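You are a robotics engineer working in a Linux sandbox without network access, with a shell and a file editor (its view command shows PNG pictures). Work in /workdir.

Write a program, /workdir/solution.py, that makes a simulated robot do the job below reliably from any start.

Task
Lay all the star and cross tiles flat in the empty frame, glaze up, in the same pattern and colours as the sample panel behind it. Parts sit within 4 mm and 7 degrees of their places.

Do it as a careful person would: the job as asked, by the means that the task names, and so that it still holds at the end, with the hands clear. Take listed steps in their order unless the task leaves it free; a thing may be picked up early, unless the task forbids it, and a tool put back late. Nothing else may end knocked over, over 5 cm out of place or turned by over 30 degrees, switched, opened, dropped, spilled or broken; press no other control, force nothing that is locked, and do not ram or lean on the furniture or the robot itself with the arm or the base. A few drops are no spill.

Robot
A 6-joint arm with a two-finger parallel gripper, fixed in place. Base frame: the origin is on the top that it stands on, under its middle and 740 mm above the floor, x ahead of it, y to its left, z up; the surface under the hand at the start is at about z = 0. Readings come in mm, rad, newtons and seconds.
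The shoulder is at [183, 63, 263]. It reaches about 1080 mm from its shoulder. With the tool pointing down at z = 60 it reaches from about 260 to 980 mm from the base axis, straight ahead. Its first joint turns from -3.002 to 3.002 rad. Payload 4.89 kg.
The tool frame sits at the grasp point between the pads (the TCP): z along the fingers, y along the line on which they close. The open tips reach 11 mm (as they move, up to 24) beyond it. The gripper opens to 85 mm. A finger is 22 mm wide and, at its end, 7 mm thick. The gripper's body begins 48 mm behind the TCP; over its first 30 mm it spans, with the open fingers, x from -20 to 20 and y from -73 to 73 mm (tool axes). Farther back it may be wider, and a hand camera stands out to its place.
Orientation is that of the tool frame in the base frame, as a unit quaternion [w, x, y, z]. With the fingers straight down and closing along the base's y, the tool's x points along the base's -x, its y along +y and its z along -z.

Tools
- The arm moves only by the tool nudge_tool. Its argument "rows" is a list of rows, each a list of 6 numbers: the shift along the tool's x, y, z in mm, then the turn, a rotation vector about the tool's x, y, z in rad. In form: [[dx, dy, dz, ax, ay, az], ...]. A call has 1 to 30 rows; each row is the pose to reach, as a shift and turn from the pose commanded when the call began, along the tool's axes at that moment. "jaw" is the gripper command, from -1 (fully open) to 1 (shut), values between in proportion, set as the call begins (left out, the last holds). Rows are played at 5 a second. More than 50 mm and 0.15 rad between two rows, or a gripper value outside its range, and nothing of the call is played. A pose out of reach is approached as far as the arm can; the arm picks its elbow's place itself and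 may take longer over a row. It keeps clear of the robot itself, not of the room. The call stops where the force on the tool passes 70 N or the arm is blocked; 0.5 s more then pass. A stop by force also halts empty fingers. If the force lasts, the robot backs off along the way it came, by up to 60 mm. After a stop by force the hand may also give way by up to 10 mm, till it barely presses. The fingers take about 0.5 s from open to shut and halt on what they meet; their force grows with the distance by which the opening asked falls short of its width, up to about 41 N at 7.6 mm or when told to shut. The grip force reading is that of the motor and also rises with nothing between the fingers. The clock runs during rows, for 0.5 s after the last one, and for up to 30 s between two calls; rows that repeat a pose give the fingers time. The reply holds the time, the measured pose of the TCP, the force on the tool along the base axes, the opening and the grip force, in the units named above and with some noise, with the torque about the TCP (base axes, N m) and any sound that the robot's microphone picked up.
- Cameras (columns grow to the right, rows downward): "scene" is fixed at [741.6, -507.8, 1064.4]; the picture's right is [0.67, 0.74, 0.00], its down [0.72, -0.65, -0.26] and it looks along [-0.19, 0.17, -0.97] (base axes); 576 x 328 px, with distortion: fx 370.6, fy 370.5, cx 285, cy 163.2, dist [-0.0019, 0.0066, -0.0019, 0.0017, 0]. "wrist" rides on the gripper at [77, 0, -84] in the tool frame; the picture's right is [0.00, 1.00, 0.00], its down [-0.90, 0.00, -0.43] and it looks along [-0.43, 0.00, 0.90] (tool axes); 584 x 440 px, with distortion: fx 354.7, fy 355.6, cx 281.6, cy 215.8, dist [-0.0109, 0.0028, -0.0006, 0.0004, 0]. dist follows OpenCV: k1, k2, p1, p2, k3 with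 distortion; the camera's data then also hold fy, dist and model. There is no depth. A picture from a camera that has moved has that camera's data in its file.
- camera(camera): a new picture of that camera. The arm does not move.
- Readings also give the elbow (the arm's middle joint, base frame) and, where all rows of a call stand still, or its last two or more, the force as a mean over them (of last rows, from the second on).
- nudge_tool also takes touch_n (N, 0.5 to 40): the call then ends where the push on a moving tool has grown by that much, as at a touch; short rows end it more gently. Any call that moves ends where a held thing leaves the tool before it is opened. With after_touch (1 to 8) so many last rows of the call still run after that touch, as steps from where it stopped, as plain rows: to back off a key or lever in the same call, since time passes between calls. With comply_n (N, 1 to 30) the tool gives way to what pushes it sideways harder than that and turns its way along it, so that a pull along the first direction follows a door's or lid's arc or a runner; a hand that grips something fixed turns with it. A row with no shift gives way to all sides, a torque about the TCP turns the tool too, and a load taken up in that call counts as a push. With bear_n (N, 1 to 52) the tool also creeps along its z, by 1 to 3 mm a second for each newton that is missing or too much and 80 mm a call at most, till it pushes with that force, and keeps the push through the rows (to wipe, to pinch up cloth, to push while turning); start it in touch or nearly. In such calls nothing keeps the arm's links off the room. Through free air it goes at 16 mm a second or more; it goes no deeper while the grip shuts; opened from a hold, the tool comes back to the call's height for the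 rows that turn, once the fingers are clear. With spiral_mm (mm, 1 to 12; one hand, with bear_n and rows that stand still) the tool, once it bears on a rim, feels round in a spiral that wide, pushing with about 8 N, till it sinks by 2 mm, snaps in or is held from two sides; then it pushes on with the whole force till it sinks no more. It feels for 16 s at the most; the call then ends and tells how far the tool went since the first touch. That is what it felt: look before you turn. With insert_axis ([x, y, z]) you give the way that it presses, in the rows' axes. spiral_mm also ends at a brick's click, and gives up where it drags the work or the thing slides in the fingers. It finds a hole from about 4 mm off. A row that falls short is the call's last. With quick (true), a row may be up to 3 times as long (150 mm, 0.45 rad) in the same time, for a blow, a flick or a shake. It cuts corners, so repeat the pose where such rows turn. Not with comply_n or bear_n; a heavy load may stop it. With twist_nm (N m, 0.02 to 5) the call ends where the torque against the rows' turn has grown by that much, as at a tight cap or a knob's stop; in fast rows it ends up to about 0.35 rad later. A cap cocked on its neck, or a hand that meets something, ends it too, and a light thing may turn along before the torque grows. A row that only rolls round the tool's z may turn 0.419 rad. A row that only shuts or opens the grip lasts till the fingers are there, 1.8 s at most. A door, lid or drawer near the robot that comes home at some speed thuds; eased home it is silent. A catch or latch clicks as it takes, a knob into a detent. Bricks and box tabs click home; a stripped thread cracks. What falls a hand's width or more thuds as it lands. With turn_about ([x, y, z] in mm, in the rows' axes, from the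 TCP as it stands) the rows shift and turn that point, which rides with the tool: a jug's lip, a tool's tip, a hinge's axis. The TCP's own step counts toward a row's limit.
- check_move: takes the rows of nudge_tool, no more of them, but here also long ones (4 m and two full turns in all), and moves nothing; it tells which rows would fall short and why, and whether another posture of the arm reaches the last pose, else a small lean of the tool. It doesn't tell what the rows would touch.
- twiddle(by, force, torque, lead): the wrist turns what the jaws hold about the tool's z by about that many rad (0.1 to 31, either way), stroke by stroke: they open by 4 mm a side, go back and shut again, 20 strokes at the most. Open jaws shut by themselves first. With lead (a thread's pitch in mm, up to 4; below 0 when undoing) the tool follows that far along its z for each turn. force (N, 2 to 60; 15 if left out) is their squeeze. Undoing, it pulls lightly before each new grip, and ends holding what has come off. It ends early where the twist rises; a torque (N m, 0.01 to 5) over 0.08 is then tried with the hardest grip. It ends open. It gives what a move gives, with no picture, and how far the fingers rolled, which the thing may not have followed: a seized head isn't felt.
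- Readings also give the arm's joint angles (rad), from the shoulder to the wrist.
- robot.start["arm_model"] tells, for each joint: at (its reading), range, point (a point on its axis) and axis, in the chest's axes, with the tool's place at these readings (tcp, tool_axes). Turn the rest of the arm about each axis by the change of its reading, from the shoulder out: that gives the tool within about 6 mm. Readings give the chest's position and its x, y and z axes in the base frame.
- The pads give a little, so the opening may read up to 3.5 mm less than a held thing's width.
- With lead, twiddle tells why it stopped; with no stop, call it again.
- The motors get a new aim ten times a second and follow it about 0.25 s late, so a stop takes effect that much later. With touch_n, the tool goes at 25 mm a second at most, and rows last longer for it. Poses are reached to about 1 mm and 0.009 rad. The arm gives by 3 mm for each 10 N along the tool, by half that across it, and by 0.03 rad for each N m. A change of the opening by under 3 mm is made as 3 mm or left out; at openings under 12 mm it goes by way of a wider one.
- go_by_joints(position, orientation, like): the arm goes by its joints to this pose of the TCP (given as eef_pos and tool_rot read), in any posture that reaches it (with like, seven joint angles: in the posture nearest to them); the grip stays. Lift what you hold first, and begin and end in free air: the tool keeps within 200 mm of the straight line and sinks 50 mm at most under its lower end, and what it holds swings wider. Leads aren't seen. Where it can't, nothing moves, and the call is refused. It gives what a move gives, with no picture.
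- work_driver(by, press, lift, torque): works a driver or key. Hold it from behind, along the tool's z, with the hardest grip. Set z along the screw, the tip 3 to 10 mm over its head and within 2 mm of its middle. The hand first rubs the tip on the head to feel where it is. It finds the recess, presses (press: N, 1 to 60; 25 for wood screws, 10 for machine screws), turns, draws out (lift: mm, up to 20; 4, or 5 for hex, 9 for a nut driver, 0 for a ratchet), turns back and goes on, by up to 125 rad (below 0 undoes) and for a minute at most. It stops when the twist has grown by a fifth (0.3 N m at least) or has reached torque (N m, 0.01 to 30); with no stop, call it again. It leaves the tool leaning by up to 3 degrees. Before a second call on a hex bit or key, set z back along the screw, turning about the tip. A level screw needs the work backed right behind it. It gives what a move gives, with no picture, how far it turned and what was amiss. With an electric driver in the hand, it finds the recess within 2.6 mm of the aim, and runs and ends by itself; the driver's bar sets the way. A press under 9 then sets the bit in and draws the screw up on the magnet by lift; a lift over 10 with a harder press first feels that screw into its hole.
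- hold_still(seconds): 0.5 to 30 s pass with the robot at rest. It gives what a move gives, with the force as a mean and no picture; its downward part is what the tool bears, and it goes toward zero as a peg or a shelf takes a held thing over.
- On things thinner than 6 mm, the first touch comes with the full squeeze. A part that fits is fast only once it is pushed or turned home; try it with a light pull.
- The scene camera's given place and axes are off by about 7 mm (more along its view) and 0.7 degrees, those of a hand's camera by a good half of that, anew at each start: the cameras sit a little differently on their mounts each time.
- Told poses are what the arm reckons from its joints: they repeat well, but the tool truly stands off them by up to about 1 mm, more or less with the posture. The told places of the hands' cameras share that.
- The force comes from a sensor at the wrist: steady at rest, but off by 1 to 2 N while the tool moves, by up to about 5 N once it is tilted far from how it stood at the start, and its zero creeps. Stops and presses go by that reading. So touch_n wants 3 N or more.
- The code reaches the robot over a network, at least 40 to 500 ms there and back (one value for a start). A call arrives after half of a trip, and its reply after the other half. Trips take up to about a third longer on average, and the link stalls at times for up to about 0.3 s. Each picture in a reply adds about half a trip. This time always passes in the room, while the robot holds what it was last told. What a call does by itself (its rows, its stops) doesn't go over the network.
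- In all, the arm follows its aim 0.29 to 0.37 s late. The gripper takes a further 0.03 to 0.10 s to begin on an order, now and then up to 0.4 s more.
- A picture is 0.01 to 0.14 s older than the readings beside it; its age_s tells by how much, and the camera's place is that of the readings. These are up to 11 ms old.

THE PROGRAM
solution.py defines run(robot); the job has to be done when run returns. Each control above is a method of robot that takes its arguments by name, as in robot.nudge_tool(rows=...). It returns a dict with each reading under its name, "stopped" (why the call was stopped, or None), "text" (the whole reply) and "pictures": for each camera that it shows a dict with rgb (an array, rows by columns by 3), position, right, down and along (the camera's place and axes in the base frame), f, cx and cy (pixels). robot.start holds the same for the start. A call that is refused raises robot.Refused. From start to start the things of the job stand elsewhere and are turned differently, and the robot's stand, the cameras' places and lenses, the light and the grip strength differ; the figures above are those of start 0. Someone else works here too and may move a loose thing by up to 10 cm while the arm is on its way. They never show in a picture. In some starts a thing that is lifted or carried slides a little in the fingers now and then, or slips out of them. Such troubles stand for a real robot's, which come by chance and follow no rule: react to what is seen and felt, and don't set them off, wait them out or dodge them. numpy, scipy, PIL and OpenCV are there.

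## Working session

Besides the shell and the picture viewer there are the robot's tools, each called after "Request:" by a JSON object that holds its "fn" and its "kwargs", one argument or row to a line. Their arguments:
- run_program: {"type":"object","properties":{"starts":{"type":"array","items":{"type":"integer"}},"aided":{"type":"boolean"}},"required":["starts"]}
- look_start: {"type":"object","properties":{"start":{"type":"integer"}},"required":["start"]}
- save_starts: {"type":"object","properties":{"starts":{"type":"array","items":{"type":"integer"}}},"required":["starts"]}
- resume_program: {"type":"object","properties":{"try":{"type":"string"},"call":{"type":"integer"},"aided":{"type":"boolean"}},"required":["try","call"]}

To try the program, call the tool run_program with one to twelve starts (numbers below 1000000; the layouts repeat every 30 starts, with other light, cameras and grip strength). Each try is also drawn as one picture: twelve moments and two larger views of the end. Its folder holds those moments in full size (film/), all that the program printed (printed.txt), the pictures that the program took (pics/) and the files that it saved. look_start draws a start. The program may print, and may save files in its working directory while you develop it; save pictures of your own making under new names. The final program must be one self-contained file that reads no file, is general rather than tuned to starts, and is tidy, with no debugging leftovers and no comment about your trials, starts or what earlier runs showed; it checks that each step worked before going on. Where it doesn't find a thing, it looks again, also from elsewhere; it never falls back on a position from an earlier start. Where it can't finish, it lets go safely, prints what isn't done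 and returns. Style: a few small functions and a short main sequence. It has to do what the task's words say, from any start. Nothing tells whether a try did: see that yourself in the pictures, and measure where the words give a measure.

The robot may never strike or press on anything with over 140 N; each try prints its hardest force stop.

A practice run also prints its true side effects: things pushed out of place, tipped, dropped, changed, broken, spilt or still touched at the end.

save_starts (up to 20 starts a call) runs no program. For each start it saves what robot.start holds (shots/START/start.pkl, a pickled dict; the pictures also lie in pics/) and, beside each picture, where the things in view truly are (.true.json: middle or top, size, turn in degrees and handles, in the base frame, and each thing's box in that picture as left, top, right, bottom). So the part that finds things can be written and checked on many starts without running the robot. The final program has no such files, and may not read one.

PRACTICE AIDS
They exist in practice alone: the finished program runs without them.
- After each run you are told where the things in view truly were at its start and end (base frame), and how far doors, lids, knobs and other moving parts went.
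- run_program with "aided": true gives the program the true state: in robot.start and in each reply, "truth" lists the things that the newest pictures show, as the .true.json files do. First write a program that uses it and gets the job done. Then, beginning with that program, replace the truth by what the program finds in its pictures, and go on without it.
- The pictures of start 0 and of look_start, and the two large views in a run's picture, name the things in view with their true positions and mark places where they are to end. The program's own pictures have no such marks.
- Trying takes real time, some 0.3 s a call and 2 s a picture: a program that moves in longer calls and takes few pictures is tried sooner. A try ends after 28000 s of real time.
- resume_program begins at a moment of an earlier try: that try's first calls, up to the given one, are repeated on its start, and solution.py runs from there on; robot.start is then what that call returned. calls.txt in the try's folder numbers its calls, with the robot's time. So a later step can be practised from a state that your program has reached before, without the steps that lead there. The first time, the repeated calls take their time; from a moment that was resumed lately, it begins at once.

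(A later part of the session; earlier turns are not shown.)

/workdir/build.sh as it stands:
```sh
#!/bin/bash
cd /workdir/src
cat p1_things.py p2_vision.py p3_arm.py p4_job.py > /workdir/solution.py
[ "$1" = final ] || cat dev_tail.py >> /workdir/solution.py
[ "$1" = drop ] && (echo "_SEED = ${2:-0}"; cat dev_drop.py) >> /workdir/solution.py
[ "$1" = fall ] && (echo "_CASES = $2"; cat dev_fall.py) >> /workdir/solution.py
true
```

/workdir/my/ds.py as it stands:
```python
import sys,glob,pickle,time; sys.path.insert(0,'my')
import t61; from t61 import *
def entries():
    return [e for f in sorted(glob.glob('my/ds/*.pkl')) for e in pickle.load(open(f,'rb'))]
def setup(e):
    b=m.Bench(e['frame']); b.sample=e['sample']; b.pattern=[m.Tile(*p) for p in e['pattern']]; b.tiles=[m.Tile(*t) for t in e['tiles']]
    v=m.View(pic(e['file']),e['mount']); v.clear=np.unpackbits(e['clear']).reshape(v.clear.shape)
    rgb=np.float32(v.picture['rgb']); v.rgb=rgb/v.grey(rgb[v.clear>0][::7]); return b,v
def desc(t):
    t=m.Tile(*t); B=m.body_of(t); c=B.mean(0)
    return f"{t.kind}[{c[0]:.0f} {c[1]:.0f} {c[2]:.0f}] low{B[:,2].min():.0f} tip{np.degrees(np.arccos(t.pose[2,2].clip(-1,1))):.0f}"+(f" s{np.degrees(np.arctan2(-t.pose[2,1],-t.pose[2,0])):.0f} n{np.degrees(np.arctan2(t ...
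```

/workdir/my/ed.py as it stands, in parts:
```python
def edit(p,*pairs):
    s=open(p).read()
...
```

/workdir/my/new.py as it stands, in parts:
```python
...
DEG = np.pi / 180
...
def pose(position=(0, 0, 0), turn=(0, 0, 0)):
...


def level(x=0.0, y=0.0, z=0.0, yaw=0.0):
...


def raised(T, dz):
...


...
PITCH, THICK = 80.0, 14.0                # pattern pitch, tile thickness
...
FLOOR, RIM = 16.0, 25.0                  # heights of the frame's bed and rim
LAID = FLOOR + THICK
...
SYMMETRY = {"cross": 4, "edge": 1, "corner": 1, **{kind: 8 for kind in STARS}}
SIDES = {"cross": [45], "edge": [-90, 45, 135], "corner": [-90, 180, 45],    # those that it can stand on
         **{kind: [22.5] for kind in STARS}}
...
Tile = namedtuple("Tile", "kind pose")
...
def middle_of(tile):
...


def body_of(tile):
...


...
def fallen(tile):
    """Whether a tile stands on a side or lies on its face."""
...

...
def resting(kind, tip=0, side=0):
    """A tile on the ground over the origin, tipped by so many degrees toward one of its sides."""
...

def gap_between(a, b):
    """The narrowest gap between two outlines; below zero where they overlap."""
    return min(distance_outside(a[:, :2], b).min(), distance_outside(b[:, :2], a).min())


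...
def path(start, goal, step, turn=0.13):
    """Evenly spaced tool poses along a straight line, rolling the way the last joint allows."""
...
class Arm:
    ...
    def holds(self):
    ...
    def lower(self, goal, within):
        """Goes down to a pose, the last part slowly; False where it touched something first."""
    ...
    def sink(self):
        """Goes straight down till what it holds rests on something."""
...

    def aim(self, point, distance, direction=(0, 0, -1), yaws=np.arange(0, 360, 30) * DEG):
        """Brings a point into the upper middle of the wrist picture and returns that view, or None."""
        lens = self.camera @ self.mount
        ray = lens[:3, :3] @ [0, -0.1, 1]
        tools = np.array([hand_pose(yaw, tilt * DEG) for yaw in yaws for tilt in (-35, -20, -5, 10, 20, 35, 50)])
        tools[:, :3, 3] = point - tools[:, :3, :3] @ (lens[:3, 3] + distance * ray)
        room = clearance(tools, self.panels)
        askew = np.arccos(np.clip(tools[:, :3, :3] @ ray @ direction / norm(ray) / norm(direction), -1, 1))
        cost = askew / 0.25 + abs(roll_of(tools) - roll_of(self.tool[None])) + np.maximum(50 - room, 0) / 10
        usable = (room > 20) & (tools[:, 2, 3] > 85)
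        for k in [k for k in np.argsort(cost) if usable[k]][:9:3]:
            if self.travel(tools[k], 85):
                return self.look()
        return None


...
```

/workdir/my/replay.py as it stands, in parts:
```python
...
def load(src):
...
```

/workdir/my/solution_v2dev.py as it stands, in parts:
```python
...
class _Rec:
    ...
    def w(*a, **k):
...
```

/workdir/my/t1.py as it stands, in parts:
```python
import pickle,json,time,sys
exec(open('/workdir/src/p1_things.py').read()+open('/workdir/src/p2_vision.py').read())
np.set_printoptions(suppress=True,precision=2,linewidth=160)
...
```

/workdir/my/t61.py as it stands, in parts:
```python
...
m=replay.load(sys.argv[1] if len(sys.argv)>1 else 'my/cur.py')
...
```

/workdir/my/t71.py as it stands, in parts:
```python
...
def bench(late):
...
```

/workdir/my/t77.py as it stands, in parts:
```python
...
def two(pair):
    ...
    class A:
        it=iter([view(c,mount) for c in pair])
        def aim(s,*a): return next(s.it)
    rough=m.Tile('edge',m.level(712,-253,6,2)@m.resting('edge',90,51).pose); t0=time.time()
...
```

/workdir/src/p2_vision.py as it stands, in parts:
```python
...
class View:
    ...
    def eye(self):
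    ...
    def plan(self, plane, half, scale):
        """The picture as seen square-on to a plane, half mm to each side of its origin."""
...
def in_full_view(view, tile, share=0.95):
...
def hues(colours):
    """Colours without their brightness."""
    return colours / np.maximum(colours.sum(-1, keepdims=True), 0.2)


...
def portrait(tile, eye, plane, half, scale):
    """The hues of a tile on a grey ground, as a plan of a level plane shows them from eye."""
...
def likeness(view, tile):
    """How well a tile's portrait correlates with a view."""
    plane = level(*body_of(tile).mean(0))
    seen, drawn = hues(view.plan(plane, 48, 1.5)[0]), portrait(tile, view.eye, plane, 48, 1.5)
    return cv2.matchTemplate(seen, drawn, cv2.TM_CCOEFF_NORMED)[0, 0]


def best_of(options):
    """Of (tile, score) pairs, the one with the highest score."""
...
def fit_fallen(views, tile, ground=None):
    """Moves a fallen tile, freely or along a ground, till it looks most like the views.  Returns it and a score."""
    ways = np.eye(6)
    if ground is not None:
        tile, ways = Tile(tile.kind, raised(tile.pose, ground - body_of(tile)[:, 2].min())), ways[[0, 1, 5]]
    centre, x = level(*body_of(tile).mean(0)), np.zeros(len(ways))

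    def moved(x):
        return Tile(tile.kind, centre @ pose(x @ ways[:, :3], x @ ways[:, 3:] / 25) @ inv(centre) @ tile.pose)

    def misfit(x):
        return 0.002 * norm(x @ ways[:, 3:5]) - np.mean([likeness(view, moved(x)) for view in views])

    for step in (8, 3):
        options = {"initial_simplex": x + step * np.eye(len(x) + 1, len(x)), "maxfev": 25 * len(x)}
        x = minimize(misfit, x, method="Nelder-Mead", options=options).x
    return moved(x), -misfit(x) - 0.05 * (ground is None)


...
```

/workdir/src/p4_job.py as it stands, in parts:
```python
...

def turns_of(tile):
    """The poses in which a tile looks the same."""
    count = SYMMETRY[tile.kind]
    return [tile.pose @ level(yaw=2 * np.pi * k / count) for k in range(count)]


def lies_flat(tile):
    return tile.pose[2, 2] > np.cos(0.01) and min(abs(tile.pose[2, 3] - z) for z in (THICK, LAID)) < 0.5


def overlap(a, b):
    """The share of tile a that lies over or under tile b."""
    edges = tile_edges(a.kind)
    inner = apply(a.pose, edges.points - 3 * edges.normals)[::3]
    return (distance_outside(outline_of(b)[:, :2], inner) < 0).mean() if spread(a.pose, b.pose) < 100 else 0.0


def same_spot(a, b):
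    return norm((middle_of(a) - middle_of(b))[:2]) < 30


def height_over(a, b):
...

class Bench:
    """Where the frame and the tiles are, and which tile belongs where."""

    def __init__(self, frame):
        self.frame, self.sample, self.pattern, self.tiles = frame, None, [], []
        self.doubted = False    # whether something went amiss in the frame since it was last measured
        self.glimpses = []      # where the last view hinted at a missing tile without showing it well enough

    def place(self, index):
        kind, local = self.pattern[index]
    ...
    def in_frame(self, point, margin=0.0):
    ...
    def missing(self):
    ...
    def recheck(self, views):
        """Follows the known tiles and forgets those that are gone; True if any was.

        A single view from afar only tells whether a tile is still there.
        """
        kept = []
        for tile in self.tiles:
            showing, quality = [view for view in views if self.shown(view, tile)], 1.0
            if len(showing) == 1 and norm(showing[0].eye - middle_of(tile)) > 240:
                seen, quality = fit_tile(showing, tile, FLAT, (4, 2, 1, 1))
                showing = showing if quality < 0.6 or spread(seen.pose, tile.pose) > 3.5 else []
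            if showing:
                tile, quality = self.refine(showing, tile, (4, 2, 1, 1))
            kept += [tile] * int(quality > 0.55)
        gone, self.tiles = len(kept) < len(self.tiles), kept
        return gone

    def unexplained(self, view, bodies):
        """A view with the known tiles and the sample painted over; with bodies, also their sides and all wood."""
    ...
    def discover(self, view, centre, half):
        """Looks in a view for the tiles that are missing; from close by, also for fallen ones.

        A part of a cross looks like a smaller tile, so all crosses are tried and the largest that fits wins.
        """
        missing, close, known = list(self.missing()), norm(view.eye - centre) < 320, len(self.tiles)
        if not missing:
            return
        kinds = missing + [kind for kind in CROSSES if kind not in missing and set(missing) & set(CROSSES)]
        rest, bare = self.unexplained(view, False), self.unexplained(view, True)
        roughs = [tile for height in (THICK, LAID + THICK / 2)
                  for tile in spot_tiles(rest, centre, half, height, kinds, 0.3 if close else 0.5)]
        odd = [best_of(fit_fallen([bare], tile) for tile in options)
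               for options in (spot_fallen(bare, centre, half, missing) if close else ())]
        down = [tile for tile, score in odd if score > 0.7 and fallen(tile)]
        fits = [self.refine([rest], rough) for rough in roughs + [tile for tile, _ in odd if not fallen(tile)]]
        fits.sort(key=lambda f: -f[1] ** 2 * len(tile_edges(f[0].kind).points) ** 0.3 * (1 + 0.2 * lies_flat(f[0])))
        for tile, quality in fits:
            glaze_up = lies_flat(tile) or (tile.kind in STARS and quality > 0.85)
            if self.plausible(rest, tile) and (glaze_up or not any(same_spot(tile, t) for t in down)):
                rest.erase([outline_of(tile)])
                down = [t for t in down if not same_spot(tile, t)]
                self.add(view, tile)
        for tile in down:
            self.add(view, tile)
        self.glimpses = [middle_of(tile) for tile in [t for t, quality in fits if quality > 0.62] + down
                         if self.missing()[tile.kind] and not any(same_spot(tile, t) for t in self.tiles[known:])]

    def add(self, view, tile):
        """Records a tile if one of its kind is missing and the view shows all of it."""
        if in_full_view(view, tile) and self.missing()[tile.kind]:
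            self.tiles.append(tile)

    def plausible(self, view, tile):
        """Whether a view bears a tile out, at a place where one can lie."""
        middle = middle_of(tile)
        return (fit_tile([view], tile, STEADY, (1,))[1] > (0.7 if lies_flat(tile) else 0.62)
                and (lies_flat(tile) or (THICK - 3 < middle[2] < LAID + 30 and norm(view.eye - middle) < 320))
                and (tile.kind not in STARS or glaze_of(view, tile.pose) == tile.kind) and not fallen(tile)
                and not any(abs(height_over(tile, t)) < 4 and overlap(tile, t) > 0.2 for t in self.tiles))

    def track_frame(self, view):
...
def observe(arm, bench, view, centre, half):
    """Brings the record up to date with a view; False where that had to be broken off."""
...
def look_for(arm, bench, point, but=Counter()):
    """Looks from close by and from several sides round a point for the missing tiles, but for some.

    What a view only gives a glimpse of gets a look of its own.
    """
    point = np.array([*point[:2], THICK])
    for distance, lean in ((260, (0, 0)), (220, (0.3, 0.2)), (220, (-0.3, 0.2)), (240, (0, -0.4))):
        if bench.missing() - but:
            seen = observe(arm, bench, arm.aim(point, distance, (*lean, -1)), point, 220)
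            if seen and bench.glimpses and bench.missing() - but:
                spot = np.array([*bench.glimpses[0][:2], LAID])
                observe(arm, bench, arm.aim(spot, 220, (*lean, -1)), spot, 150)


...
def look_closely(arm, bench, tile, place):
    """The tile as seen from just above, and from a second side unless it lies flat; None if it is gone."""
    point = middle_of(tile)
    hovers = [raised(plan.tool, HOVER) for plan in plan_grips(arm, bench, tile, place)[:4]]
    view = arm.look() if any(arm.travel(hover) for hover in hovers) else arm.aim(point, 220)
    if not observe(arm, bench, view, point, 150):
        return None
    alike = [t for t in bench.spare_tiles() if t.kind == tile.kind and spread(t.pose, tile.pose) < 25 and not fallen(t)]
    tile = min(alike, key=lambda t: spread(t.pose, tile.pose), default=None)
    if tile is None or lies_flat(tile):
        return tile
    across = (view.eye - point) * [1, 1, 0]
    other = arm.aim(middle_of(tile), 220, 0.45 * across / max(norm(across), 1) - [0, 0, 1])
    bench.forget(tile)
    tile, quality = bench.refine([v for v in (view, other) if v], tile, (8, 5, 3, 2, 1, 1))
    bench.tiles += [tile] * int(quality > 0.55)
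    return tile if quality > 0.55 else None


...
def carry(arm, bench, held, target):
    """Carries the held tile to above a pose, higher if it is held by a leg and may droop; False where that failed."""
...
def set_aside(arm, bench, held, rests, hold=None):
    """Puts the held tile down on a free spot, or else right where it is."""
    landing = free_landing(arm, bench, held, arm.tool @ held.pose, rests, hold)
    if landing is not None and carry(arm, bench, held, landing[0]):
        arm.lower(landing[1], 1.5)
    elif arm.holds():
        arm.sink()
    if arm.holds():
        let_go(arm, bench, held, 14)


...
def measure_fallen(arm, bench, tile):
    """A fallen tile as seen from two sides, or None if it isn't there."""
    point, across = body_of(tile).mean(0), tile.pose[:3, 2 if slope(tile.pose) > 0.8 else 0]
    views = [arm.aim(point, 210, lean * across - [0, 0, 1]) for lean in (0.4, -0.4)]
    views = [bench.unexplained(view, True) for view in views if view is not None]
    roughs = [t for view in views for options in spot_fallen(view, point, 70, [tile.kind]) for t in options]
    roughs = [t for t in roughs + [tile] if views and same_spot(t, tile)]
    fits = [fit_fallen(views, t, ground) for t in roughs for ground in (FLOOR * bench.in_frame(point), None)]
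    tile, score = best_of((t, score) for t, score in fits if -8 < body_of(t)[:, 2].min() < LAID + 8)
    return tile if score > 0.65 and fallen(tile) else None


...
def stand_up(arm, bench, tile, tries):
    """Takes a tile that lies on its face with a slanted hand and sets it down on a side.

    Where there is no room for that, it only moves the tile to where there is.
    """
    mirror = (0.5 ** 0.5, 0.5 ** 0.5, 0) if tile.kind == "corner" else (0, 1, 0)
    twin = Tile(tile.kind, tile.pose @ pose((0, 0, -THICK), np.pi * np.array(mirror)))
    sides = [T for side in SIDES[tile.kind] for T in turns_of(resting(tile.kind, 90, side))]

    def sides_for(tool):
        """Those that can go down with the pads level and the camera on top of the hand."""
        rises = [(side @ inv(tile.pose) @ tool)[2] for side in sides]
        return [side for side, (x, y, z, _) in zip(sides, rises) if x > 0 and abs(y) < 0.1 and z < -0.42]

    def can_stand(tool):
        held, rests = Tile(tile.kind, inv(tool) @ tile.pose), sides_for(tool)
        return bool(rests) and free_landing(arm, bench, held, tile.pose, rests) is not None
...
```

```bash
cd /workdir && python3 - <<'E'
import sys; sys.path.insert(0,'my')
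from ed import edit
edit('src/p1_things.py',
('''def gap_between(a, b):''','''def turns_of(tile):
    """The poses in which a tile looks the same."""
    count = SYMMETRY[tile.kind]
    return [tile.pose @ level(yaw=2 * np.pi * k / count) for k in range(count)]


def sides_of(kind):
    """The poses in which a tile can stand on the ground over the origin."""
    return [T for side in SIDES[kind] for T in turns_of(resting(kind, 90, side))]


def settled(tile, ground):
    """A fallen tile as it would come to rest on a level ground."""
    rest = max(sides_of(tile.kind) + [resting(tile.kind, 180).pose], key=lambda T: T[2, :3] @ tile.pose[2, :3])
    turn = tile.pose[:3, :3] @ rest[:3, :3].T
    yaw = np.arctan2(turn[1, 0] - turn[0, 1], turn[0, 0] + turn[1, 1])
    return Tile(tile.kind, level(*body_of(tile).mean(0)[:2], ground, yaw) @ rest)


def gap_between(a, b):'''))
edit('src/p2_vision.py',
('''    """Colours without their brightness."""
    return colours / np.maximum(colours.sum(-1, keepdims=True), 0.2)
''','''    """Colours without their brightness; dark ones count as greyish."""
    return (colours + 0.2) / (colours.sum(-1, keepdims=True) + 0.6)
'''),
('''    """How well a tile's portrait correlates with a view."""
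    plane = level(*body_of(tile).mean(0))
    seen, drawn = hues(view.plan(plane, 48, 1.5)[0]), portrait(tile, view.eye, plane, 48, 1.5)
    return cv2.matchTemplate(seen, drawn, cv2.TM_CCOEFF_NORMED)[0, 0]
''','''    """How well a tile's portrait, and a band of ground round it, correlates with a view."""
    plane = level(*body_of(tile).mean(0))
    seen, drawn = hues(view.plan(plane, 48, 1.5)[0]), portrait(tile, view.eye, plane, 48, 1.5)
    near = cv2.distanceTransform(np.uint8(np.ptp(drawn, axis=2) < 0.02), cv2.DIST_L2, 3) < 10
    seen, drawn = (colours[near] - colours[near].mean(0) for colours in (seen, drawn))
    return (seen * drawn).sum() / max(norm(seen) * norm(drawn), 1e-6)
'''),
('''    """Moves a fallen tile, freely or along a ground, till it looks most like the views.  Returns it and a score."""
    ways = np.eye(6)
    if ground is not None:
        tile, ways = Tile(tile.kind, raised(tile.pose, ground - body_of(tile)[:, 2].min())), ways[[0, 1, 5]]
''','''    """Moves a fallen tile, freely or resting on a ground, till it looks most like the views.

    Returns it and a score.
    """
    ways = np.eye(6)
    if ground is not None:
        tile, ways = settled(tile, ground), ways[[0, 1, 5]]
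'''),
('''    def misfit(x):
        return 0.002 * norm(x @ ways[:, 3:5]) - np.mean([likeness(view, moved(x)) for view in views])
''','''    def misfit(x):
        trial = moved(x)
        low = body_of(trial)[:, 2].min()
        unlikely = 0.002 * norm(x @ ways[:, 3:5]) + 0.005 * max(-low, low - LAID, 0)
        return unlikely - np.mean([likeness(view, trial) for view in views])
'''))
edit('src/p3_arm.py',
('''    def aim(self, point, distance, direction=(0, 0, -1), yaws=np.arange(0, 360, 30) * DEG):
        """Brings a point into the upper middle of the wrist picture and returns that view, or None."""
''','''    def aim(self, point, distance, direction=(0, 0, -1), yaws=np.arange(0, 360, 30) * DEG, unlike=()):
        """Brings a point into the upper middle of the wrist picture and returns that view, or None.

        The camera keeps away from where it stood for the views given as unlike.
        """
'''),
('''        usable = (room > 20) & (tools[:, 2, 3] > 85)
''','''        usable = (room > 20) & (tools[:, 2, 3] > 85)
        for view in filter(None, unlike):
            cost += 10 * (norm((tools @ lens)[:, :3, 3] - view.eye, axis=1) < 0.45 * distance)
'''))
edit('src/p4_job.py',
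('''def turns_of(tile):
    """The poses in which a tile looks the same."""
    count = SYMMETRY[tile.kind]
    return [tile.pose @ level(yaw=2 * np.pi * k / count) for k in range(count)]


''',''),
('''class Bench:
''','''def clashes(tile, others):
    """Whether a tile is said to be where another one is."""
    if fallen(tile):
        return any(fallen(t) and same_spot(tile, t) for t in others)
    return any(not fallen(t) and abs(height_over(tile, t)) < 4 and overlap(tile, t) > 0.2 for t in others)


class Bench:
'''),
('''        """Follows the known tiles and forgets those that are gone; True if any was.
''','''        """Follows the known tiles and forgets those that are gone or recorded twice; True if any was.
'''),
('''            kept += [tile] * int(quality > 0.55)
        gone''','''            kept += [tile] * int(quality > 0.55 and not (showing and clashes(tile, kept)))
        gone'''),
('''        down = [tile for tile, score in odd if score > 0.7 and fallen(tile)]
''','''        down = [tile for tile, score in odd if score > 0.7 and fallen(tile) and not clashes(tile, self.tiles)]
'''),
('''        if in_full_view(view, tile) and self.missing()[tile.kind]:
''','''        if in_full_view(view, tile) and self.missing()[tile.kind] and not clashes(tile, self.tiles):
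'''),
('''                and not any(abs(height_over(tile, t)) < 4 and overlap(tile, t) > 0.2 for t in self.tiles))
''','''                and not clashes(tile, self.tiles))
'''),
('''    point = np.array([*point[:2], THICK])
    for distance, lean in ((260, (0, 0)), (220, (0.3, 0.2)), (220, (-0.3, 0.2)), (240, (0, -0.4))):
        if bench.missing() - but:
            seen = observe(arm, bench, arm.aim(point, distance, (*lean, -1)), point, 220)
            if seen and bench.glimpses and bench.missing() - but:
''','''    point, views = np.array([*point[:2], THICK]), []
    for distance, lean in ((260, (0, 0)), (220, (0.3, 0.2)), (220, (-0.3, 0.2)), (240, (0, -0.4))):
        if bench.missing() - but:
            views.append(arm.aim(point, distance, (*lean, -1), unlike=views[1:]))
            if observe(arm, bench, views[-1], point, 220) and bench.glimpses and bench.missing() - but:
'''),
('''    other = arm.aim(middle_of(tile), 220, 0.45 * across / max(norm(across), 1) - [0, 0, 1])
''','''    other = arm.aim(middle_of(tile), 220, 0.45 * across / max(norm(across), 1) - [0, 0, 1], unlike=[view])
'''),
('''    if landing is not None and carry(arm, bench, held, landing[0]):
        arm.lower(landing[1], 1.5)
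    elif arm.holds():
        arm.sink()
''','''    there = landing is not None and carry(arm, bench, held, landing[0])
    if there:
        arm.lower(landing[1], 1.5)
    if arm.holds() and (not there or arm.tool[2, 3] > landing[1][2, 3] + 6):
        arm.sink()
'''),
('''    views = [arm.aim(point, 210, lean * across - [0, 0, 1]) for lean in (0.4, -0.4)]
    views = [bench.unexplained(view, True) for view in views if view is not None]
''','''    first = arm.aim(point, 210, -0.5 * across - [0, 0, 1])
    second = arm.aim(point, 210, 0.5 * across - [0, 0, 1], unlike=[first])
    views = [bench.unexplained(view, True) for view in (first, second) if view is not None]
'''),
('''    tile, score = best_of((t, score) for t, score in fits if -8 < body_of(t)[:, 2].min() < LAID + 8)
''','''    tile, score = best_of(fits)
'''),
('''    fits = [fit_fallen(views, t, ground) for t in roughs for ground in (FLOOR * bench.in_frame(point), None)]
    tile, score = best_of(fits)
''','''    grounds = (FLOOR * bench.in_frame(point), None)
    tile, score = best_of(fit_fallen(views, rough, ground) for rough in roughs for ground in grounds)
'''),
('''    sides = [T for side in SIDES[tile.kind] for T in turns_of(resting(tile.kind, 90, side))]
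''','''    sides = sides_of(tile.kind)
'''))
E
cat src/p1_things.py src/p2_vision.py src/p3_arm.py src/p4_job.py > my/new.py
cat > my/t82.py <<'E'
import sys; sys.path.insert(0,'my')
from ds import *
from multiprocessing import Pool
def job(w):
    S=[setup(e) for e in w['views']]
    class A:
        it=iter([v for b,v in S]+[None]*2)
        def aim(s,*a,**k): return next(s.it)
    bo=m.best_of; sc=[]
    def b2(o): r=bo(o); sc.append(r[1]); return r
    m.best_of=b2; t=m.measure_fallen(A(),S[0][0],m.Tile(*w['tile'])); m.best_of=bo
    e=w['views'][0]; return f"{e['run'][9:]} {e['call']} base{m.norm(S[0][1].eye-S[-1][1].eye):.0f} {w['result'] and desc(w['result'])} -> {t and desc(t)} {sc[-1]:.2f}"
if __name__=='__main__':
    W=[w for f in sorted(glob.glob('my/ds2/*.pkl')) for w in pickle.load(open(f,'rb'))]
    with Pool(2) as p:
        for r in p.imap(job,W): print(r,flush=True)
E
time OMP_NUM_THREADS=1 OPENBLAS_NUM_THREADS=1 python3 my/t82.py my/new.py
```

```text
start1 40 base145 corner[608 -279 23] low16 tip180 -> corner[608 -279 23] low16 tip180 0.90
start1 54 base146 corner[470 -325 14] low0 tip90 s180 n45 -> corner[470 -325 14] low0 tip90 s180 n45 0.95
start1 82 base141 corner[527 -196 22] low16 tip90 s45 n58 -> corner[527 -196 22] low16 tip90 s45 n58 0.88
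start1 140 base79 corner[674 -212 23] low16 tip180 -> corner[674 -213 23] low16 tip180 0.91
start1 154 base146 corner[512 -367 14] low0 tip90 s-90 n166 -> corner[512 -367 14] low0 tip90 s-90 n165 0.94
start1 325 base142 edge[731 -259 14] low0 tip90 s-90 n-49 -> edge[731 -259 14] low0 tip90 s-90 n-49 0.94
start1 338 base1 edge[808 -238 15] low-0 tip90 s-90 n-45 -> edge[808 -238 14] low0 tip90 s-90 n-45 0.95
start13 164 base140 None -> corner[216 751 14] low0 tip90 s-90 n16 0.85
start2 51 base91 corner[263 -552 25] low16 tip170 -> corner[262 -552 23] low16 tip180 0.92
start2 65 base56 corner[268 -564 23] low16 tip180 -> corner[268 -564 23] low16 tip180 0.95
start2 79 base144 corner[436 -579 14] low0 tip91 s-90 n55 -> corner[436 -579 14] low0 tip90 s-90 n56 0.93
start2 172 base143 edge[322 -373 7] low0 tip180 -> edge[322 -373 7] low0 tip180 0.91
start2 185 base2 edge[93 -764 7] low-0 tip180 -> edge[93 -764 7] low0 tip180 0.95
start2 199 base58 edge[93 -733 14] low0 tip90 s-90 n27 -> edge[93 -733 14] low0 tip90 s-90 n27 0.94
start2 263 base144 edge[334 -591 36] low15 tip91 s-80 n107 -> edge[334 -591 36] low16 tip91 s-81 n108 0.83
start2 276 base82 edge[329 -752 14] low0 tip90 s-90 n116 -> edge[329 -752 14] low-0 tip90 s-90 n116 0.91
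start2 387 base1 edge[162 -704 7] low-0 tip180 -> edge[163 -704 7] low0 tip180 0.95
start2 401 base195 edge[123 -736 14] low0 tip90 s-90 n26 -> edge[123 -736 14] low0 tip90 s-90 n26 0.92
start20 71 base91 corner[253 -544 30] low16 tip91 s-89 n-147 -> corner[254 -544 30] low16 tip90 s-90 n-146 0.91
start20 146 base144 edge[312 -366 7] low-0 tip180 -> edge[311 -365 7] low0 tip180 0.95
start20 160 base145 edge[445 -436 15] low-0 tip90 s-90 n64 -> edge[444 -436 14] low0 tip90 s-90 n64 0.93
start20 253 base144 edge[360 -577 38] low16 tip92 s-79 n107 -> edge[360 -577 38] low16 tip92 s-79 n106 0.86
start20 266 base2 edge[365 -740 37] low0 tip90 s-45 n93 -> edge[374 -738 14] low0 tip90 s-90 n92 0.90
start20 278 base125 edge[375 -738 14] low0 tip90 s-90 n93 -> edge[375 -738 14] low0 tip90 s-90 n93 0.92
start20 291 base2 edge[336 -803 37] low0 tip90 s-45 n93 -> edge[346 -801 14] low-0 tip90 s-90 n93 0.91
start20 303 base1 edge[360 -801 37] low0 tip86 s-136 n93 -> edge[346 -801 14] low0 tip90 s-90 n94 0.89
start20 315 base0 edge[340 -803 37] low0 tip90 s-45 n93 -> edge[346 -802 14] low0 tip90 s-90 n92 0.89
start20 394 base143 edge[226 -712 14] low0 tip90 s-90 n-111 -> edge[226 -712 14] low0 tip90 s-90 n-111 0.92
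start20 408 base91 edge[165 -783 14] low-0 tip90 s-90 n-117 -> edge[164 -783 14] low0 tip90 s-90 n-116 0.94
start20 564 base89 edge[346 -801 14] low0 tip90 s-90 n93 -> edge[346 -801 14] low0 tip90 s-90 n93 0.91
start20 578 base1 edge[394 -740 37] low0 tip90 s-45 n93 -> edge[404 -739 14] low0 tip90 s-90 n94 0.90
start20 590 base126 edge[404 -739 14] low0 tip90 s-90 n94 -> edge[404 -739 14] low0 tip90 s-90 n94 0.92
start20 603 base2 edge[368 -802 37] low0 tip90 s-45 n93 -> edge[377 -801 14] low0 tip90 s-90 n94 0.90
start20 615 base0 edge[391 -801 37] low0 tip90 s-135 n93 -> edge[377 -801 14] low-0 tip90 s-90 n94 0.88
start20 627 base0 edge[371 -802 37] low0 tip90 s-45 n93 -> edge[377 -800 14] low0 tip90 s-90 n93 0.88
start20 639 base1 edge[391 -801 37] low0 tip89 s-137 n93 -> edge[377 -801 14] low0 tip90 s-90 n93 0.88
start20 651 base2 edge[367 -802 37] low0 tip90 s-45 n93 -> edge[377 -801 14] low0 tip90 s-90 n93 0.90
real	5m36.900s
user	11m3.853s
sys	0m0.192s
```

```bash
cd /workdir && sed -i 's/return tile if score > 0.65 and fallen(tile) else None/return tile if score > 0.7 and fallen(tile) else None/' src/p4_job.py && cat src/p1_things.py src/p2_vision.py src/p3_arm.py src/p4_job.py > my/new.py
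cat > my/t83.py <<'E'
import sys; sys.path.insert(0,'my')
from ds import *
from multiprocessing import Pool
def job(e):
    b,v=setup(e); n=len(b.tiles); b.discover(v,e['centre'],e['half']); new=b.tiles[n:]; old=[m.Tile(*t) for t in e['found']]
    same=len(new)==len(old) and all(any(a.kind==o.kind and m.same_spot(a,o) and m.fallen(a)==m.fallen(o) for o in old) for a in new)
    return None if same else f"{e['run'][5:]} {e['call']} old {[desc(t) for t in old]} new {[desc(t) for t in new]}"
if __name__=='__main__':
    with Pool(2) as p:
        for r in p.imap(job,entries()):
            if r: print(r,flush=True)
E
sed -i 's/def aim(s,\*a)/def aim(s,*a,**k)/' my/t77.py
export OMP_NUM_THREADS=1 OPENBLAS_NUM_THREADS=1; (python3 my/t83.py my/new.py; python3 my/t77.py my/new.py | cut -c1-110) > my/t83.out 2>&1; cat my/t83.out
```

```text
021_start30 239 old ['yellow[391 -330 12] low5 tip180'] new ['yellow[392 -330 26] low-0 tip34 s159 n-179']
021_start30 406 old ['yellow[459 -354 12] low5 tip180'] new ['yellow[457 -353 24] low1 tip28 s-112 n-90']
021_start34 268 old ['yellow[402 -357 12] low5 tip180'] new ['yellow[402 -359 35] low19 tip13']
021_start34 417 old ['yellow[456 -394 12] low5 tip180'] new ['yellow[454 -393 23] low1 tip27 s-110 n-88']
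021_start40 334 old ['yellow[359 111 12] low5 tip180'] new ['yellow[365 113 22] low-1 tip26 s165 n-179']
021_start40 499 old ['yellow[437 97 12] low5 tip180'] new ['yellow[435 98 25] low-0 tip33 s-113 n-90']
021_start44 297 old ['yellow[384 122 12] low5 tip180'] new ['yellow[385 122 25] low0 tip31 s164 n-179']
021_start44 436 old ['yellow[456 94 12] low5 tip180'] new ['yellow[455 94 21] low-1 tip25']
022_start33 259 old ['yellow[376 120 12] low5 tip180'] new ['yellow[380 121 25] low-0 tip32 s158 n-174']
022_start33 383 old ['yellow[454 105 12] low5 tip180'] new ['yellow[452 106 24] low-0 tip27 s-89 n-87']
022_start37 255 old ['yellow[374 -338 12] low5 tip180'] new ['yellow[374 -340 24] low0 tip30 s157 n-177']
022_start37 439 old ['yellow[446 -368 12] low5 tip180'] new ['yellow[446 -368 24] low-0 tip29 s-107 n-88']
022_start38 33 old [] new ['corner[554 241 16] low1 tip74 s-92 n-152']
022_start38 35 old ['corner[557 242 12] low1 tip9'] new ['corner[560 244 18] low2 tip71 s-92 n-152']
022_start40 302 old ['yellow[371 105 12] low5 tip180'] new ['yellow[374 105 25] low-1 tip34 s-157 n-132']
022_start40 468 old ['yellow[440 97 12] low5 tip180'] new ['yellow[437 97 25] low-0 tip32 s-113 n-90']
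022_start44 369 old ['yellow[400 135 12] low5 tip180'] new ['yellow[401 135 33] low17 tip14']
022_start44 424 old ['yellow[454 105 12] low5 tip180'] new ['yellow[452 106 25] low-0 tip33 s-113 n-89']
022_start44 440 old ['yellow[466 105 12] low5 tip180'] new ['yellow[465 105 24] low-1 tip31 s-117 n-89']
022_start45 99 old [] new ['corner[235 676 36] low9 tip90 s132 n93']
022_start45 118 old [] new ['corner[232 675 21] low6 tip76 s179 n99']
022_start45 120 old [] new ['corner[230 672 21] low4 tip77 s-173 n101']
022_start45 122 old [] new ['corner[230 672 22] low6 tip76 s-175 n101']
022_start45 124 old ['corner[230 680 10] low-0 tip20'] new ['corner[232 676 18] low2 tip78 s178 n98']
022_start45 126 old [] new ['corner[232 674 16] low0 tip74 s179 n98']
022_start45 128 old [] new ['corner[229 674 34] low7 tip81 s-38 n107']
022_start45 143 old [] new ['corner[233 676 17] low1 tip76 s178 n96']
022_start45 160 old [] new ['corner[223 678 26] low3 tip85 s-64 n80']
022_start45 162 old [] new ['corner[231 681 14] low6 tip93 s40 n115']
022_start45 195 old [] new ['corner[243 679 23] low5 tip83 s-160 n104']
022_start45 210 old [] new ['corner[233 688 29] low9 tip88 s163 n98']
022_start45 212 old [] new ['corner[230 688 18] low3 tip91 s178 n102']
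027_start45 3 old [] new ['corner[231 676 21] low7 tip90 s180 n97']
027_start45 3 old ['edge[358 752 28] low11 tip15'] new ['edge[201 742 7] low-0 tip0', 'corner[236 629 23] low16 tip0', 'corner[365 636 23] low16 tip0']
027_start45 7 old ['corner[233 681 13] low-3 tip47 s-170 n101'] new ['corner[232 679 19] low4 tip93 s178 n98']
027_start45 7 old ['corner[377 747 35] low21 tip31 s69 n-114'] new ['corner[236 629 23] low16 tip0']
030_start73 3 old [] new ['edge[305 893 7] low0 tip0']
043_start13 104 old [] new ['corner[215 751 27] low0 tip89 s113 n16']
043_start13 108 old [] new ['corner[215 750 19] low5 tip91 s-88 n13']
043_start13 110 old [] new ['corner[218 749 19] low5 tip90 s-90 n17']
043_start13 112 old [] new ['corner[214 751 20] low6 tip90 s-88 n15']
043_start13 156 old [] new ['corner[219 734 31] low5 tip91 s109 n19']
043_start13 168 old [] new ['corner[217 747 25] low2 tip90 s-0 n15']
043_start13 170 old [] new ['corner[214 750 19] low5 tip90 s-89 n15']
043_start13 172 old [] new ['corner[217 751 18] low3 tip92 s-90 n15']
043_start13 174 old [] new ['corner[217 751 20] low5 tip92 s-89 n16']
043_start13 176 old [] new ['corner[215 755 19] low5 tip90 s179 n14']
043_start20 388 old ['edge[226 -711 20] low4 tip90 s-88 n-111'] new ['edge[341 -785 24] low1 tip49 s31 n-111']
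(140, ['[ 713.7 -256.7   32.9] low0 top54 tip79 side-58 n-119'])
(146, ['[ 710.9 -252.6   22.8] low6 top59 tip90 side47 n-105'])
(148, ['[ 714.5 -257.4   31.6] low-0 top53 tip79 side-61 n-121'])
(150, ['[ 716.8 -260.5   25.2] low0 top65 tip79 side32 n-130'])
(152, ['[ 713.2 -258.    34.3] low1 top55 tip80 side-58 n-119'])
(154, ['[ 712.2 -256.5   38.4] low18 top77 tip82 side40 n-126'])
(156, ['[ 720.  -252.8   52.1] low17 top71 tip79 side-52 n-120'])
(158, ['[ 720.6 -253.5   51.3] low16 top71 tip78 side-52 n-121'])
(438, ['[ 713.4 -258.    36.2] low4 top57 tip80 side-61 n-121'])
(440, ['[ 714.5 -257.4   31.8] low0 top53 tip79 side-61 n-121'])
(442, ['[ 713.8 -257.4   33.4] low1 top54 tip79 side-59 n-120'])
(444, ['[ 711.9 -249.7   53.5] low13 top84 tip86 side-159 n-119'])
(446, ['[ 705.6 -250.6   26.3] low9 top63 tip85 side133 n-128'])
(448, ['[ 713.9 -257.2   33.1] low1 top54 tip79 side-60 n-120'])
(456, [])
(458, ['[ 716.6 -254.5   37.1] low3 top57 tip67 side-53 n-110'])
(460, ['[ 715.6 -254.4   39.8] low6 top60 tip68 side-56 n-112'])
(462, ['[ 720.8 -258.    41.3] low16 top81 tip73 side33 n-129'])
(464, ['[ 711.9 -252.1   65.7] low27 top104 tip79 side-180 n-117'])
(466, ['[ 717.4 -254.5   40.7] low8 top61 tip68 side-57 n-113'])
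((152, 154), ('[ 714.4 -257.6   31.7] low-0 top53 tip78 side-61 n-121', False, [[0.5, -0.86, 0.1, 706.57], [0.
((156, 158), ('[ 711.4 -255.6   23.5] low3 top57 tip84 side57 n-114', False, [[0.4, -0.92, 0.04, 731.18], [0.9
((446, 448), ('[ 714.5 -257.3   31.6] low0 top53 tip78 side-62 n-120', False, [[0.49, -0.86, 0.11, 706.54], [0
((458, 460), ('[ 717.3 -254.7   33. ] low-0 top53 tip66 side-56 n-111', False, [[0.33, -0.93, 0.15, 703.78], [
((464, 466), ('[ 717.1 -254.6   33.1] low0 top53 tip65 side-56 n-112', False, [[0.34, -0.93, 0.16, 703.63], [0
```

```bash
cd /workdir && ./build.sh final && python3 my/lint.py; ./build.sh drop 1 && python3 -c "import solution"
```

```text
long matches 28
long stand_up 30
1743 lines
```

Request:
{"fn": "run_program", "kwargs": {
  "starts": [13,20,8,16,23,29]
}}

```text
start 13: the program ran to its end; ended at 716 s after 393 calls; force stops 0; side effects: none; picture: runs/044_start13/film.png
truly, at the start (base frame, mm): tile frame middle [193.0, 563.0, 13.0], turned 47.0 degrees; corner tile middle [-7.0, 654.0, 7.0], turned 36.0 degrees; corner tile middle [70.0, 640.0, 7.0], turned -66.0 degrees; corner tile middle [95.0, 706.0, 7.0], turned 32.0 degrees; corner tile middle [122.0, 768.0, 7.0], turned 69.0 degrees; edge tile middle [329.0, 724.0, 7.0], turned 46.0 degrees; edge tile middle [266.0, 783.0, 7.0], turned 24.0 degrees; edge tile middle [203.0, 864.0, 7.0], turned 69.0 degrees; edge tile middle [447.0, 814.0, 7.0], turned 62.0 degrees; edge tile middle [402.0, 872.0, 7.0], turned 54.0 degrees; edge tile middle [314.0, 943.0, 7.0], turned 42.0 degrees; white star tile middle [-75.0, 356.0, 7.0], turned 58.0 degrees; yellow star tile middle [95.0, 349.0, 7.0], turned 19.0 degrees; blue star tile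 middle [-97.0, 554.0, 7.0], turned 86.0 degrees; blue star tile middle [85.0, 205.0, 7.0], turned 50.0 degrees; yellow star tile middle [-177.0, 449.0, 7.0], turned 42.0 degrees
truly, at the end (base frame, mm): tile frame middle [193.0, 563.0, 13.0], turned 47.0 degrees; corner tile middle [218.0, 678.0, 23.0], turned -134.0 degrees; corner tile middle [306.0, 597.0, 23.0], turned 137.0 degrees; corner tile middle [168.0, 450.0, 23.0], turned 46.0 degrees; corner tile middle [80.0, 533.0, 23.0], turned -43.0 degrees; edge tile middle [125.0, 491.0, 23.0], turned -43.0 degrees; edge tile middle [209.0, 494.0, 23.0], turned 47.0 degrees; edge tile middle [264.0, 553.0, 23.0], turned 47.0 degrees; edge tile middle [123.0, 576.0, 23.0], turned -133.0 degrees; edge tile middle [177.0, 634.0, 23.0], turned -134.0 degrees; edge tile middle [262.0, 637.0, 23.0], turned 136.0 degrees; white star tile middle [167.0, 479.0, 23.0], turned 47.0 degrees; yellow star tile middle [165.0, 591.0, 23.0], turned 46.0 degrees; blue star tile middle [276.0, 596.0, 23.0], turned 2.0 degrees; blue star tile middle [109.0, 534.0, 23.0], turned 91.0 degrees; yellow star tile middle [222.0, 537.0, 23.0], turned 1.0 degrees
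All tiles lie in the frame as in the sample.

start 20: the program ran to its end; ended at 1349 s after 606 calls; force stops 0; side effects: none; picture: runs/044_start20/film.png
truly, at the start (base frame, mm): tile frame middle [290.0, -535.0, 13.0], turned -87.0 degrees; corner tile middle [432.0, -418.0, 7.0], turned -85.0 degrees; corner tile middle [461.0, -498.0, 7.0], turned -77.0 degrees; corner tile middle [444.0, -567.0, 7.0], turned 26.0 degrees; corner tile middle [451.0, -642.0, 7.0], turned -78.0 degrees; edge tile middle [288.0, -754.0, 7.0], turned -94.0 degrees; edge tile middle [373.0, -761.0, 7.0], turned -102.0 degrees; edge tile middle [455.0, -742.0, 7.0], turned -75.0 degrees; edge tile middle [295.0, -903.0, 7.0], turned -96.0 degrees; edge tile middle [378.0, -860.0, 7.0], turned -115.0 degrees; edge tile middle [471.0, -837.0, 7.0], turned -87.0 degrees; white star tile middle [309.0, -179.0, 7.0], turned -83.0 degrees; yellow star tile middle [166.0, -313.0, 7.0], turned -91.0 degrees; blue star tile middle [420.0, -315.0, 7.0], turned -73.0 degrees; blue star tile middle [178.0, -209.0, 7.0], turned -95.0 degrees; yellow star tile middle [505.0, -203.0, 7.0], turned -76.0 degrees
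truly, at the end (base frame, mm): tile frame middle [290.0, -535.0, 13.0], turned -87.0 degrees; corner tile middle [345.0, -431.0, 23.0], turned -176.0 degrees; corner tile middle [237.0, -639.0, 23.0], turned 3.0 degrees; corner tile middle [224.0, -440.0, 23.0], turned -89.0 degrees; corner tile middle [357.0, -632.0, 23.0], turned 93.0 degrees; edge tile middle [233.0, -579.0, 23.0], turned -87.0 degrees; edge tile middle [284.0, -435.0, 23.0], turned -177.0 degrees; edge tile middle [228.0, -500.0, 23.0], turned -87.0 degrees; edge tile middle [296.0, -634.0, 23.0], turned 3.0 degrees; edge tile middle [348.0, -491.0, 23.0], turned 93.0 degrees; edge tile middle [353.0, -571.0, 23.0], turned 93.0 degrees; white star tile middle [247.0, -459.0, 23.0], turned -87.0 degrees; yellow star tile middle [330.0, -532.0, 23.0], turned -87.0 degrees; blue star tile middle [254.0, -616.0, 23.0], turned -87.0 degrees; blue star tile middle [325.0, -453.0, 23.0], turned -132.0 degrees; yellow star tile middle [251.0, -538.0, 23.0], turned -132.0 degrees
All tiles lie in the frame as in the sample.

start 8: the program ran to its end; ended at 1104 s after 576 calls; force stops 0; side effects: none; picture: runs/044_start8/film.png
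truly, at the start (base frame, mm): tile frame middle [478.0, 210.0, 13.0], turned -1.0 degrees; corner tile middle [345.0, 407.0, 7.0], turned 26.0 degrees; corner tile middle [424.0, 395.0, 7.0], turned 47.0 degrees; corner tile middle [523.0, 377.0, 7.0], turned -64.0 degrees; corner tile middle [593.0, 357.0, 7.0], turned -6.0 degrees; edge tile middle [698.0, 264.0, 7.0], turned 10.0 degrees; edge tile middle [680.0, 341.0, 7.0], turned 1.0 degrees; edge tile middle [668.0, 437.0, 7.0], turned 40.0 degrees; edge tile middle [840.0, 233.0, 7.0], turned 2.0 degrees; edge tile middle [805.0, 311.0, 7.0], turned -17.0 degrees; edge tile middle [824.0, 445.0, 7.0], turned -23.0 degrees; white star tile middle [110.0, 259.0, 7.0], turned 2.0 degrees; yellow star tile middle [344.0, 32.0, 7.0], turned 1.0 degrees; blue star tile middle [263.0, 366.0, 7.0], turned 0.0 degrees; blue star tile middle [234.0, 118.0, 7.0], turned 29.0 degrees; yellow star tile middle [155.0, 465.0, 7.0], turned 3.0 degrees
truly, at the end (base frame, mm): tile frame middle [459.0, 233.0, 13.0], turned -2.0 degrees; corner tile middle [562.0, 289.0, 23.0], turned 178.0 degrees; corner tile middle [557.0, 168.0, 23.0], turned 87.0 degrees; corner tile middle [356.0, 176.0, 23.0], turned -3.0 degrees; corner tile middle [361.0, 297.0, 23.0], turned -94.0 degrees; edge tile middle [416.0, 174.0, 23.0], turned -3.0 degrees; edge tile middle [359.0, 237.0, 23.0], turned -92.0 degrees; edge tile middle [421.0, 294.0, 23.0], turned 178.0 degrees; edge tile middle [502.0, 291.0, 23.0], turned 178.0 degrees; edge tile middle [497.0, 171.0, 23.0], turned -2.0 degrees; edge tile middle [559.0, 228.0, 23.0], turned 87.0 degrees; white star tile middle [378.0, 196.0, 23.0], turned -47.0 degrees; yellow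 star tile middle [460.0, 272.0, 23.0], turned 43.0 degrees; blue star tile middle [537.0, 189.0, 23.0], turned -47.0 degrees; blue star tile middle [381.0, 275.0, 23.0], turned 43.0 degrees; yellow star tile middle [458.0, 193.0, 23.0], turned -48.0 degrees
All tiles lie in the frame as in the sample.

start 16: the program ran to its end; ended at 1103 s after 574 calls; force stops 0; side effects: none; picture: runs/044_start16/film.png
truly, at the start (base frame, mm): tile frame middle [562.0, -176.0, 13.0], turned -44.0 degrees; corner tile middle [595.0, 16.0, 7.0], turned -42.0 degrees; corner tile middle [638.0, -51.0, 7.0], turned -46.0 degrees; corner tile middle [717.0, -101.0, 7.0], turned -25.0 degrees; corner tile middle [767.0, -139.0, 7.0], turned -62.0 degrees; edge tile middle [757.0, -307.0, 7.0], turned -40.0 degrees; edge tile middle [808.0, -265.0, 7.0], turned -35.0 degrees; edge tile middle [846.0, -188.0, 7.0], turned -33.0 degrees; edge tile middle [835.0, -421.0, 7.0], turned -18.0 degrees; edge tile middle [887.0, -340.0, 7.0], turned -60.0 degrees; edge tile middle [974.0, -156.0, 7.0], turned -74.0 degrees; white star tile middle [364.0, 68.0, 7.0], turned -42.0 degrees; yellow star tile middle [287.0, -170.0, 7.0], turned -72.0 degrees; blue star tile middle [547.0, 80.0, 7.0], turned -39.0 degrees; blue star tile middle [252.0, -44.0, 7.0], turned -58.0 degrees; yellow star tile middle [466.0, 162.0, 7.0], turned -37.0 degrees
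truly, at the end (base frame, mm): tile frame middle [562.0, -176.0, 13.0], turned -44.0 degrees; corner tile middle [532.0, -63.0, 23.0], turned -134.0 degrees; corner tile middle [593.0, -289.0, 23.0], turned 45.0 degrees; corner tile middle [676.0, -204.0, 23.0], turned 136.0 degrees; corner tile middle [447.0, -150.0, 23.0], turned -44.0 degrees; edge tile middle [490.0, -107.0, 23.0], turned -134.0 degrees; edge tile middle [551.0, -248.0, 23.0], turned -45.0 degrees; edge tile middle [491.0, -191.0, 23.0], turned -42.0 degrees; edge tile middle [633.0, -162.0, 23.0], turned 137.0 degrees; edge tile middle [575.0, -107.0, 23.0], turned 136.0 degrees; edge tile middle [635.0, -246.0, 23.0], turned 46.0 degrees; white star tile middle [477.0, -150.0, 23.0], turned -89.0 degrees; yellow star tile middle [590.0, -149.0, 23.0], turned -44.0 degrees; blue star tile middle [594.0, -260.0, 23.0], turned -89.0 degrees; blue star tile middle [533.0, -92.0, 23.0], turned -179.0 degrees; yellow star tile middle [536.0, -205.0, 23.0], turned -89.0 degrees
All tiles lie in the frame as in the sample.

start 23: the program ran to its end; ended at 989 s after 445 calls; force stops 0; side effects: none; picture: runs/044_start23/film.png
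truly, at the start (base frame, mm): tile frame middle [525.0, 260.0, 13.0], turned 2.0 degrees; corner tile middle [344.0, 354.0, 7.0], turned 10.0 degrees; corner tile middle [499.0, 435.0, 7.0], turned 32.0 degrees; corner tile middle [564.0, 400.0, 7.0], turned 2.0 degrees; corner tile middle [617.0, 464.0, 7.0], turned 23.0 degrees; edge tile middle [756.0, 290.0, 7.0], turned 2.0 degrees; edge tile middle [733.0, 360.0, 7.0], turned 5.0 degrees; edge tile middle [753.0, 436.0, 7.0], turned -3.0 degrees; edge tile middle [856.0, 295.0, 7.0], turned 11.0 degrees; edge tile middle [838.0, 359.0, 7.0], turned -5.0 degrees; edge tile middle [807.0, 571.0, 7.0], turned 6.0 degrees; white star tile middle [176.0, 309.0, 7.0], turned -6.0 degrees; yellow star tile middle [337.0, 93.0, 7.0], turned 3.0 degrees; blue star tile middle [317.0, 444.0, 7.0], turned 21.0 degrees; blue star tile middle [218.0, 134.0, 7.0], turned -27.0 degrees; yellow star tile middle [187.0, 421.0, 7.0], turned 31.0 degrees
truly, at the end (base frame, mm): tile frame middle [525.0, 260.0, 13.0], turned 2.0 degrees; corner tile middle [623.0, 323.0, 23.0], turned -179.0 degrees; corner tile middle [627.0, 203.0, 23.0], turned 92.0 degrees; corner tile middle [422.0, 317.0, 23.0], turned -88.0 degrees; corner tile middle [427.0, 197.0, 23.0], turned 2.0 degrees; edge tile middle [486.0, 198.0, 23.0], turned 2.0 degrees; edge tile middle [425.0, 256.0, 23.0], turned -88.0 degrees; edge tile middle [566.0, 200.0, 23.0], turned 2.0 degrees; edge tile middle [563.0, 320.0, 23.0], turned -178.0 degrees; edge tile middle [483.0, 318.0, 23.0], turned -178.0 degrees; edge tile middle [624.0, 264.0, 23.0], turned 92.0 degrees; white star tile middle [446.0, 217.0, 23.0], turned -43.0 degrees; yellow star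 tile middle [523.0, 299.0, 23.0], turned 137.0 degrees; blue star tile middle [606.0, 221.0, 23.0], turned 2.0 degrees; blue star tile middle [443.0, 296.0, 23.0], turned -43.0 degrees; yellow star tile middle [526.0, 220.0, 23.0], turned 2.0 degrees
All tiles lie in the frame as in the sample.

start 29: the program ran to its end; ended at 931 s after 509 calls; force stops 0; side effects: none; picture: runs/044_start29/film.png
truly, at the start (base frame, mm): tile frame middle [270.0, -528.0, 13.0], turned -91.0 degrees; corner tile middle [418.0, -414.0, 7.0], turned -91.0 degrees; corner tile middle [459.0, -496.0, 7.0], turned -169.0 degrees; corner tile middle [450.0, -579.0, 7.0], turned -113.0 degrees; corner tile middle [410.0, -648.0, 7.0], turned -79.0 degrees; edge tile middle [287.0, -760.0, 7.0], turned -100.0 degrees; edge tile middle [389.0, -743.0, 7.0], turned -89.0 degrees; edge tile middle [471.0, -741.0, 7.0], turned -109.0 degrees; edge tile middle [181.0, -784.0, 7.0], turned 33.0 degrees; edge tile middle [333.0, -904.0, 7.0], turned -99.0 degrees; edge tile middle [516.0, -842.0, 7.0], turned -93.0 degrees; white star tile middle [310.0, -193.0, 7.0], turned -86.0 degrees; yellow star tile middle [196.0, -308.0, 7.0], turned -99.0 degrees; blue star tile middle [446.0, -326.0, 7.0], turned -53.0 degrees; blue star tile middle [189.0, -160.0, 7.0], turned -125.0 degrees; yellow star tile middle [443.0, -189.0, 7.0], turned -56.0 degrees
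truly, at the end (base frame, mm): tile frame middle [270.0, -528.0, 13.0], turned -91.0 degrees; corner tile middle [327.0, -629.0, 23.0], turned 86.0 degrees; corner tile middle [333.0, -429.0, 23.0], turned 177.0 degrees; corner tile middle [208.0, -627.0, 23.0], turned -1.0 degrees; corner tile middle [212.0, -426.0, 23.0], turned -91.0 degrees; edge tile middle [272.0, -429.0, 23.0], turned 178.0 degrees; edge tile middle [211.0, -487.0, 23.0], turned -92.0 degrees; edge tile middle [209.0, -568.0, 23.0], turned -92.0 degrees; edge tile middle [331.0, -490.0, 23.0], turned 88.0 degrees; edge tile middle [329.0, -570.0, 23.0], turned 88.0 degrees; edge tile middle [267.0, -629.0, 23.0], turned -3.0 degrees; white star tile middle [231.0, -447.0, 23.0], turned -91.0 degrees; yellow star tile middle [229.0, -527.0, 23.0], turned -91.0 degrees; blue star tile middle [227.0, -607.0, 23.0], turned -92.0 degrees; blue star tile middle [312.0, -450.0, 23.0], turned -1.0 degrees; yellow star tile middle [310.0, -530.0, 23.0], turned -91.0 degrees
All tiles lie in the frame as in the sample.
```

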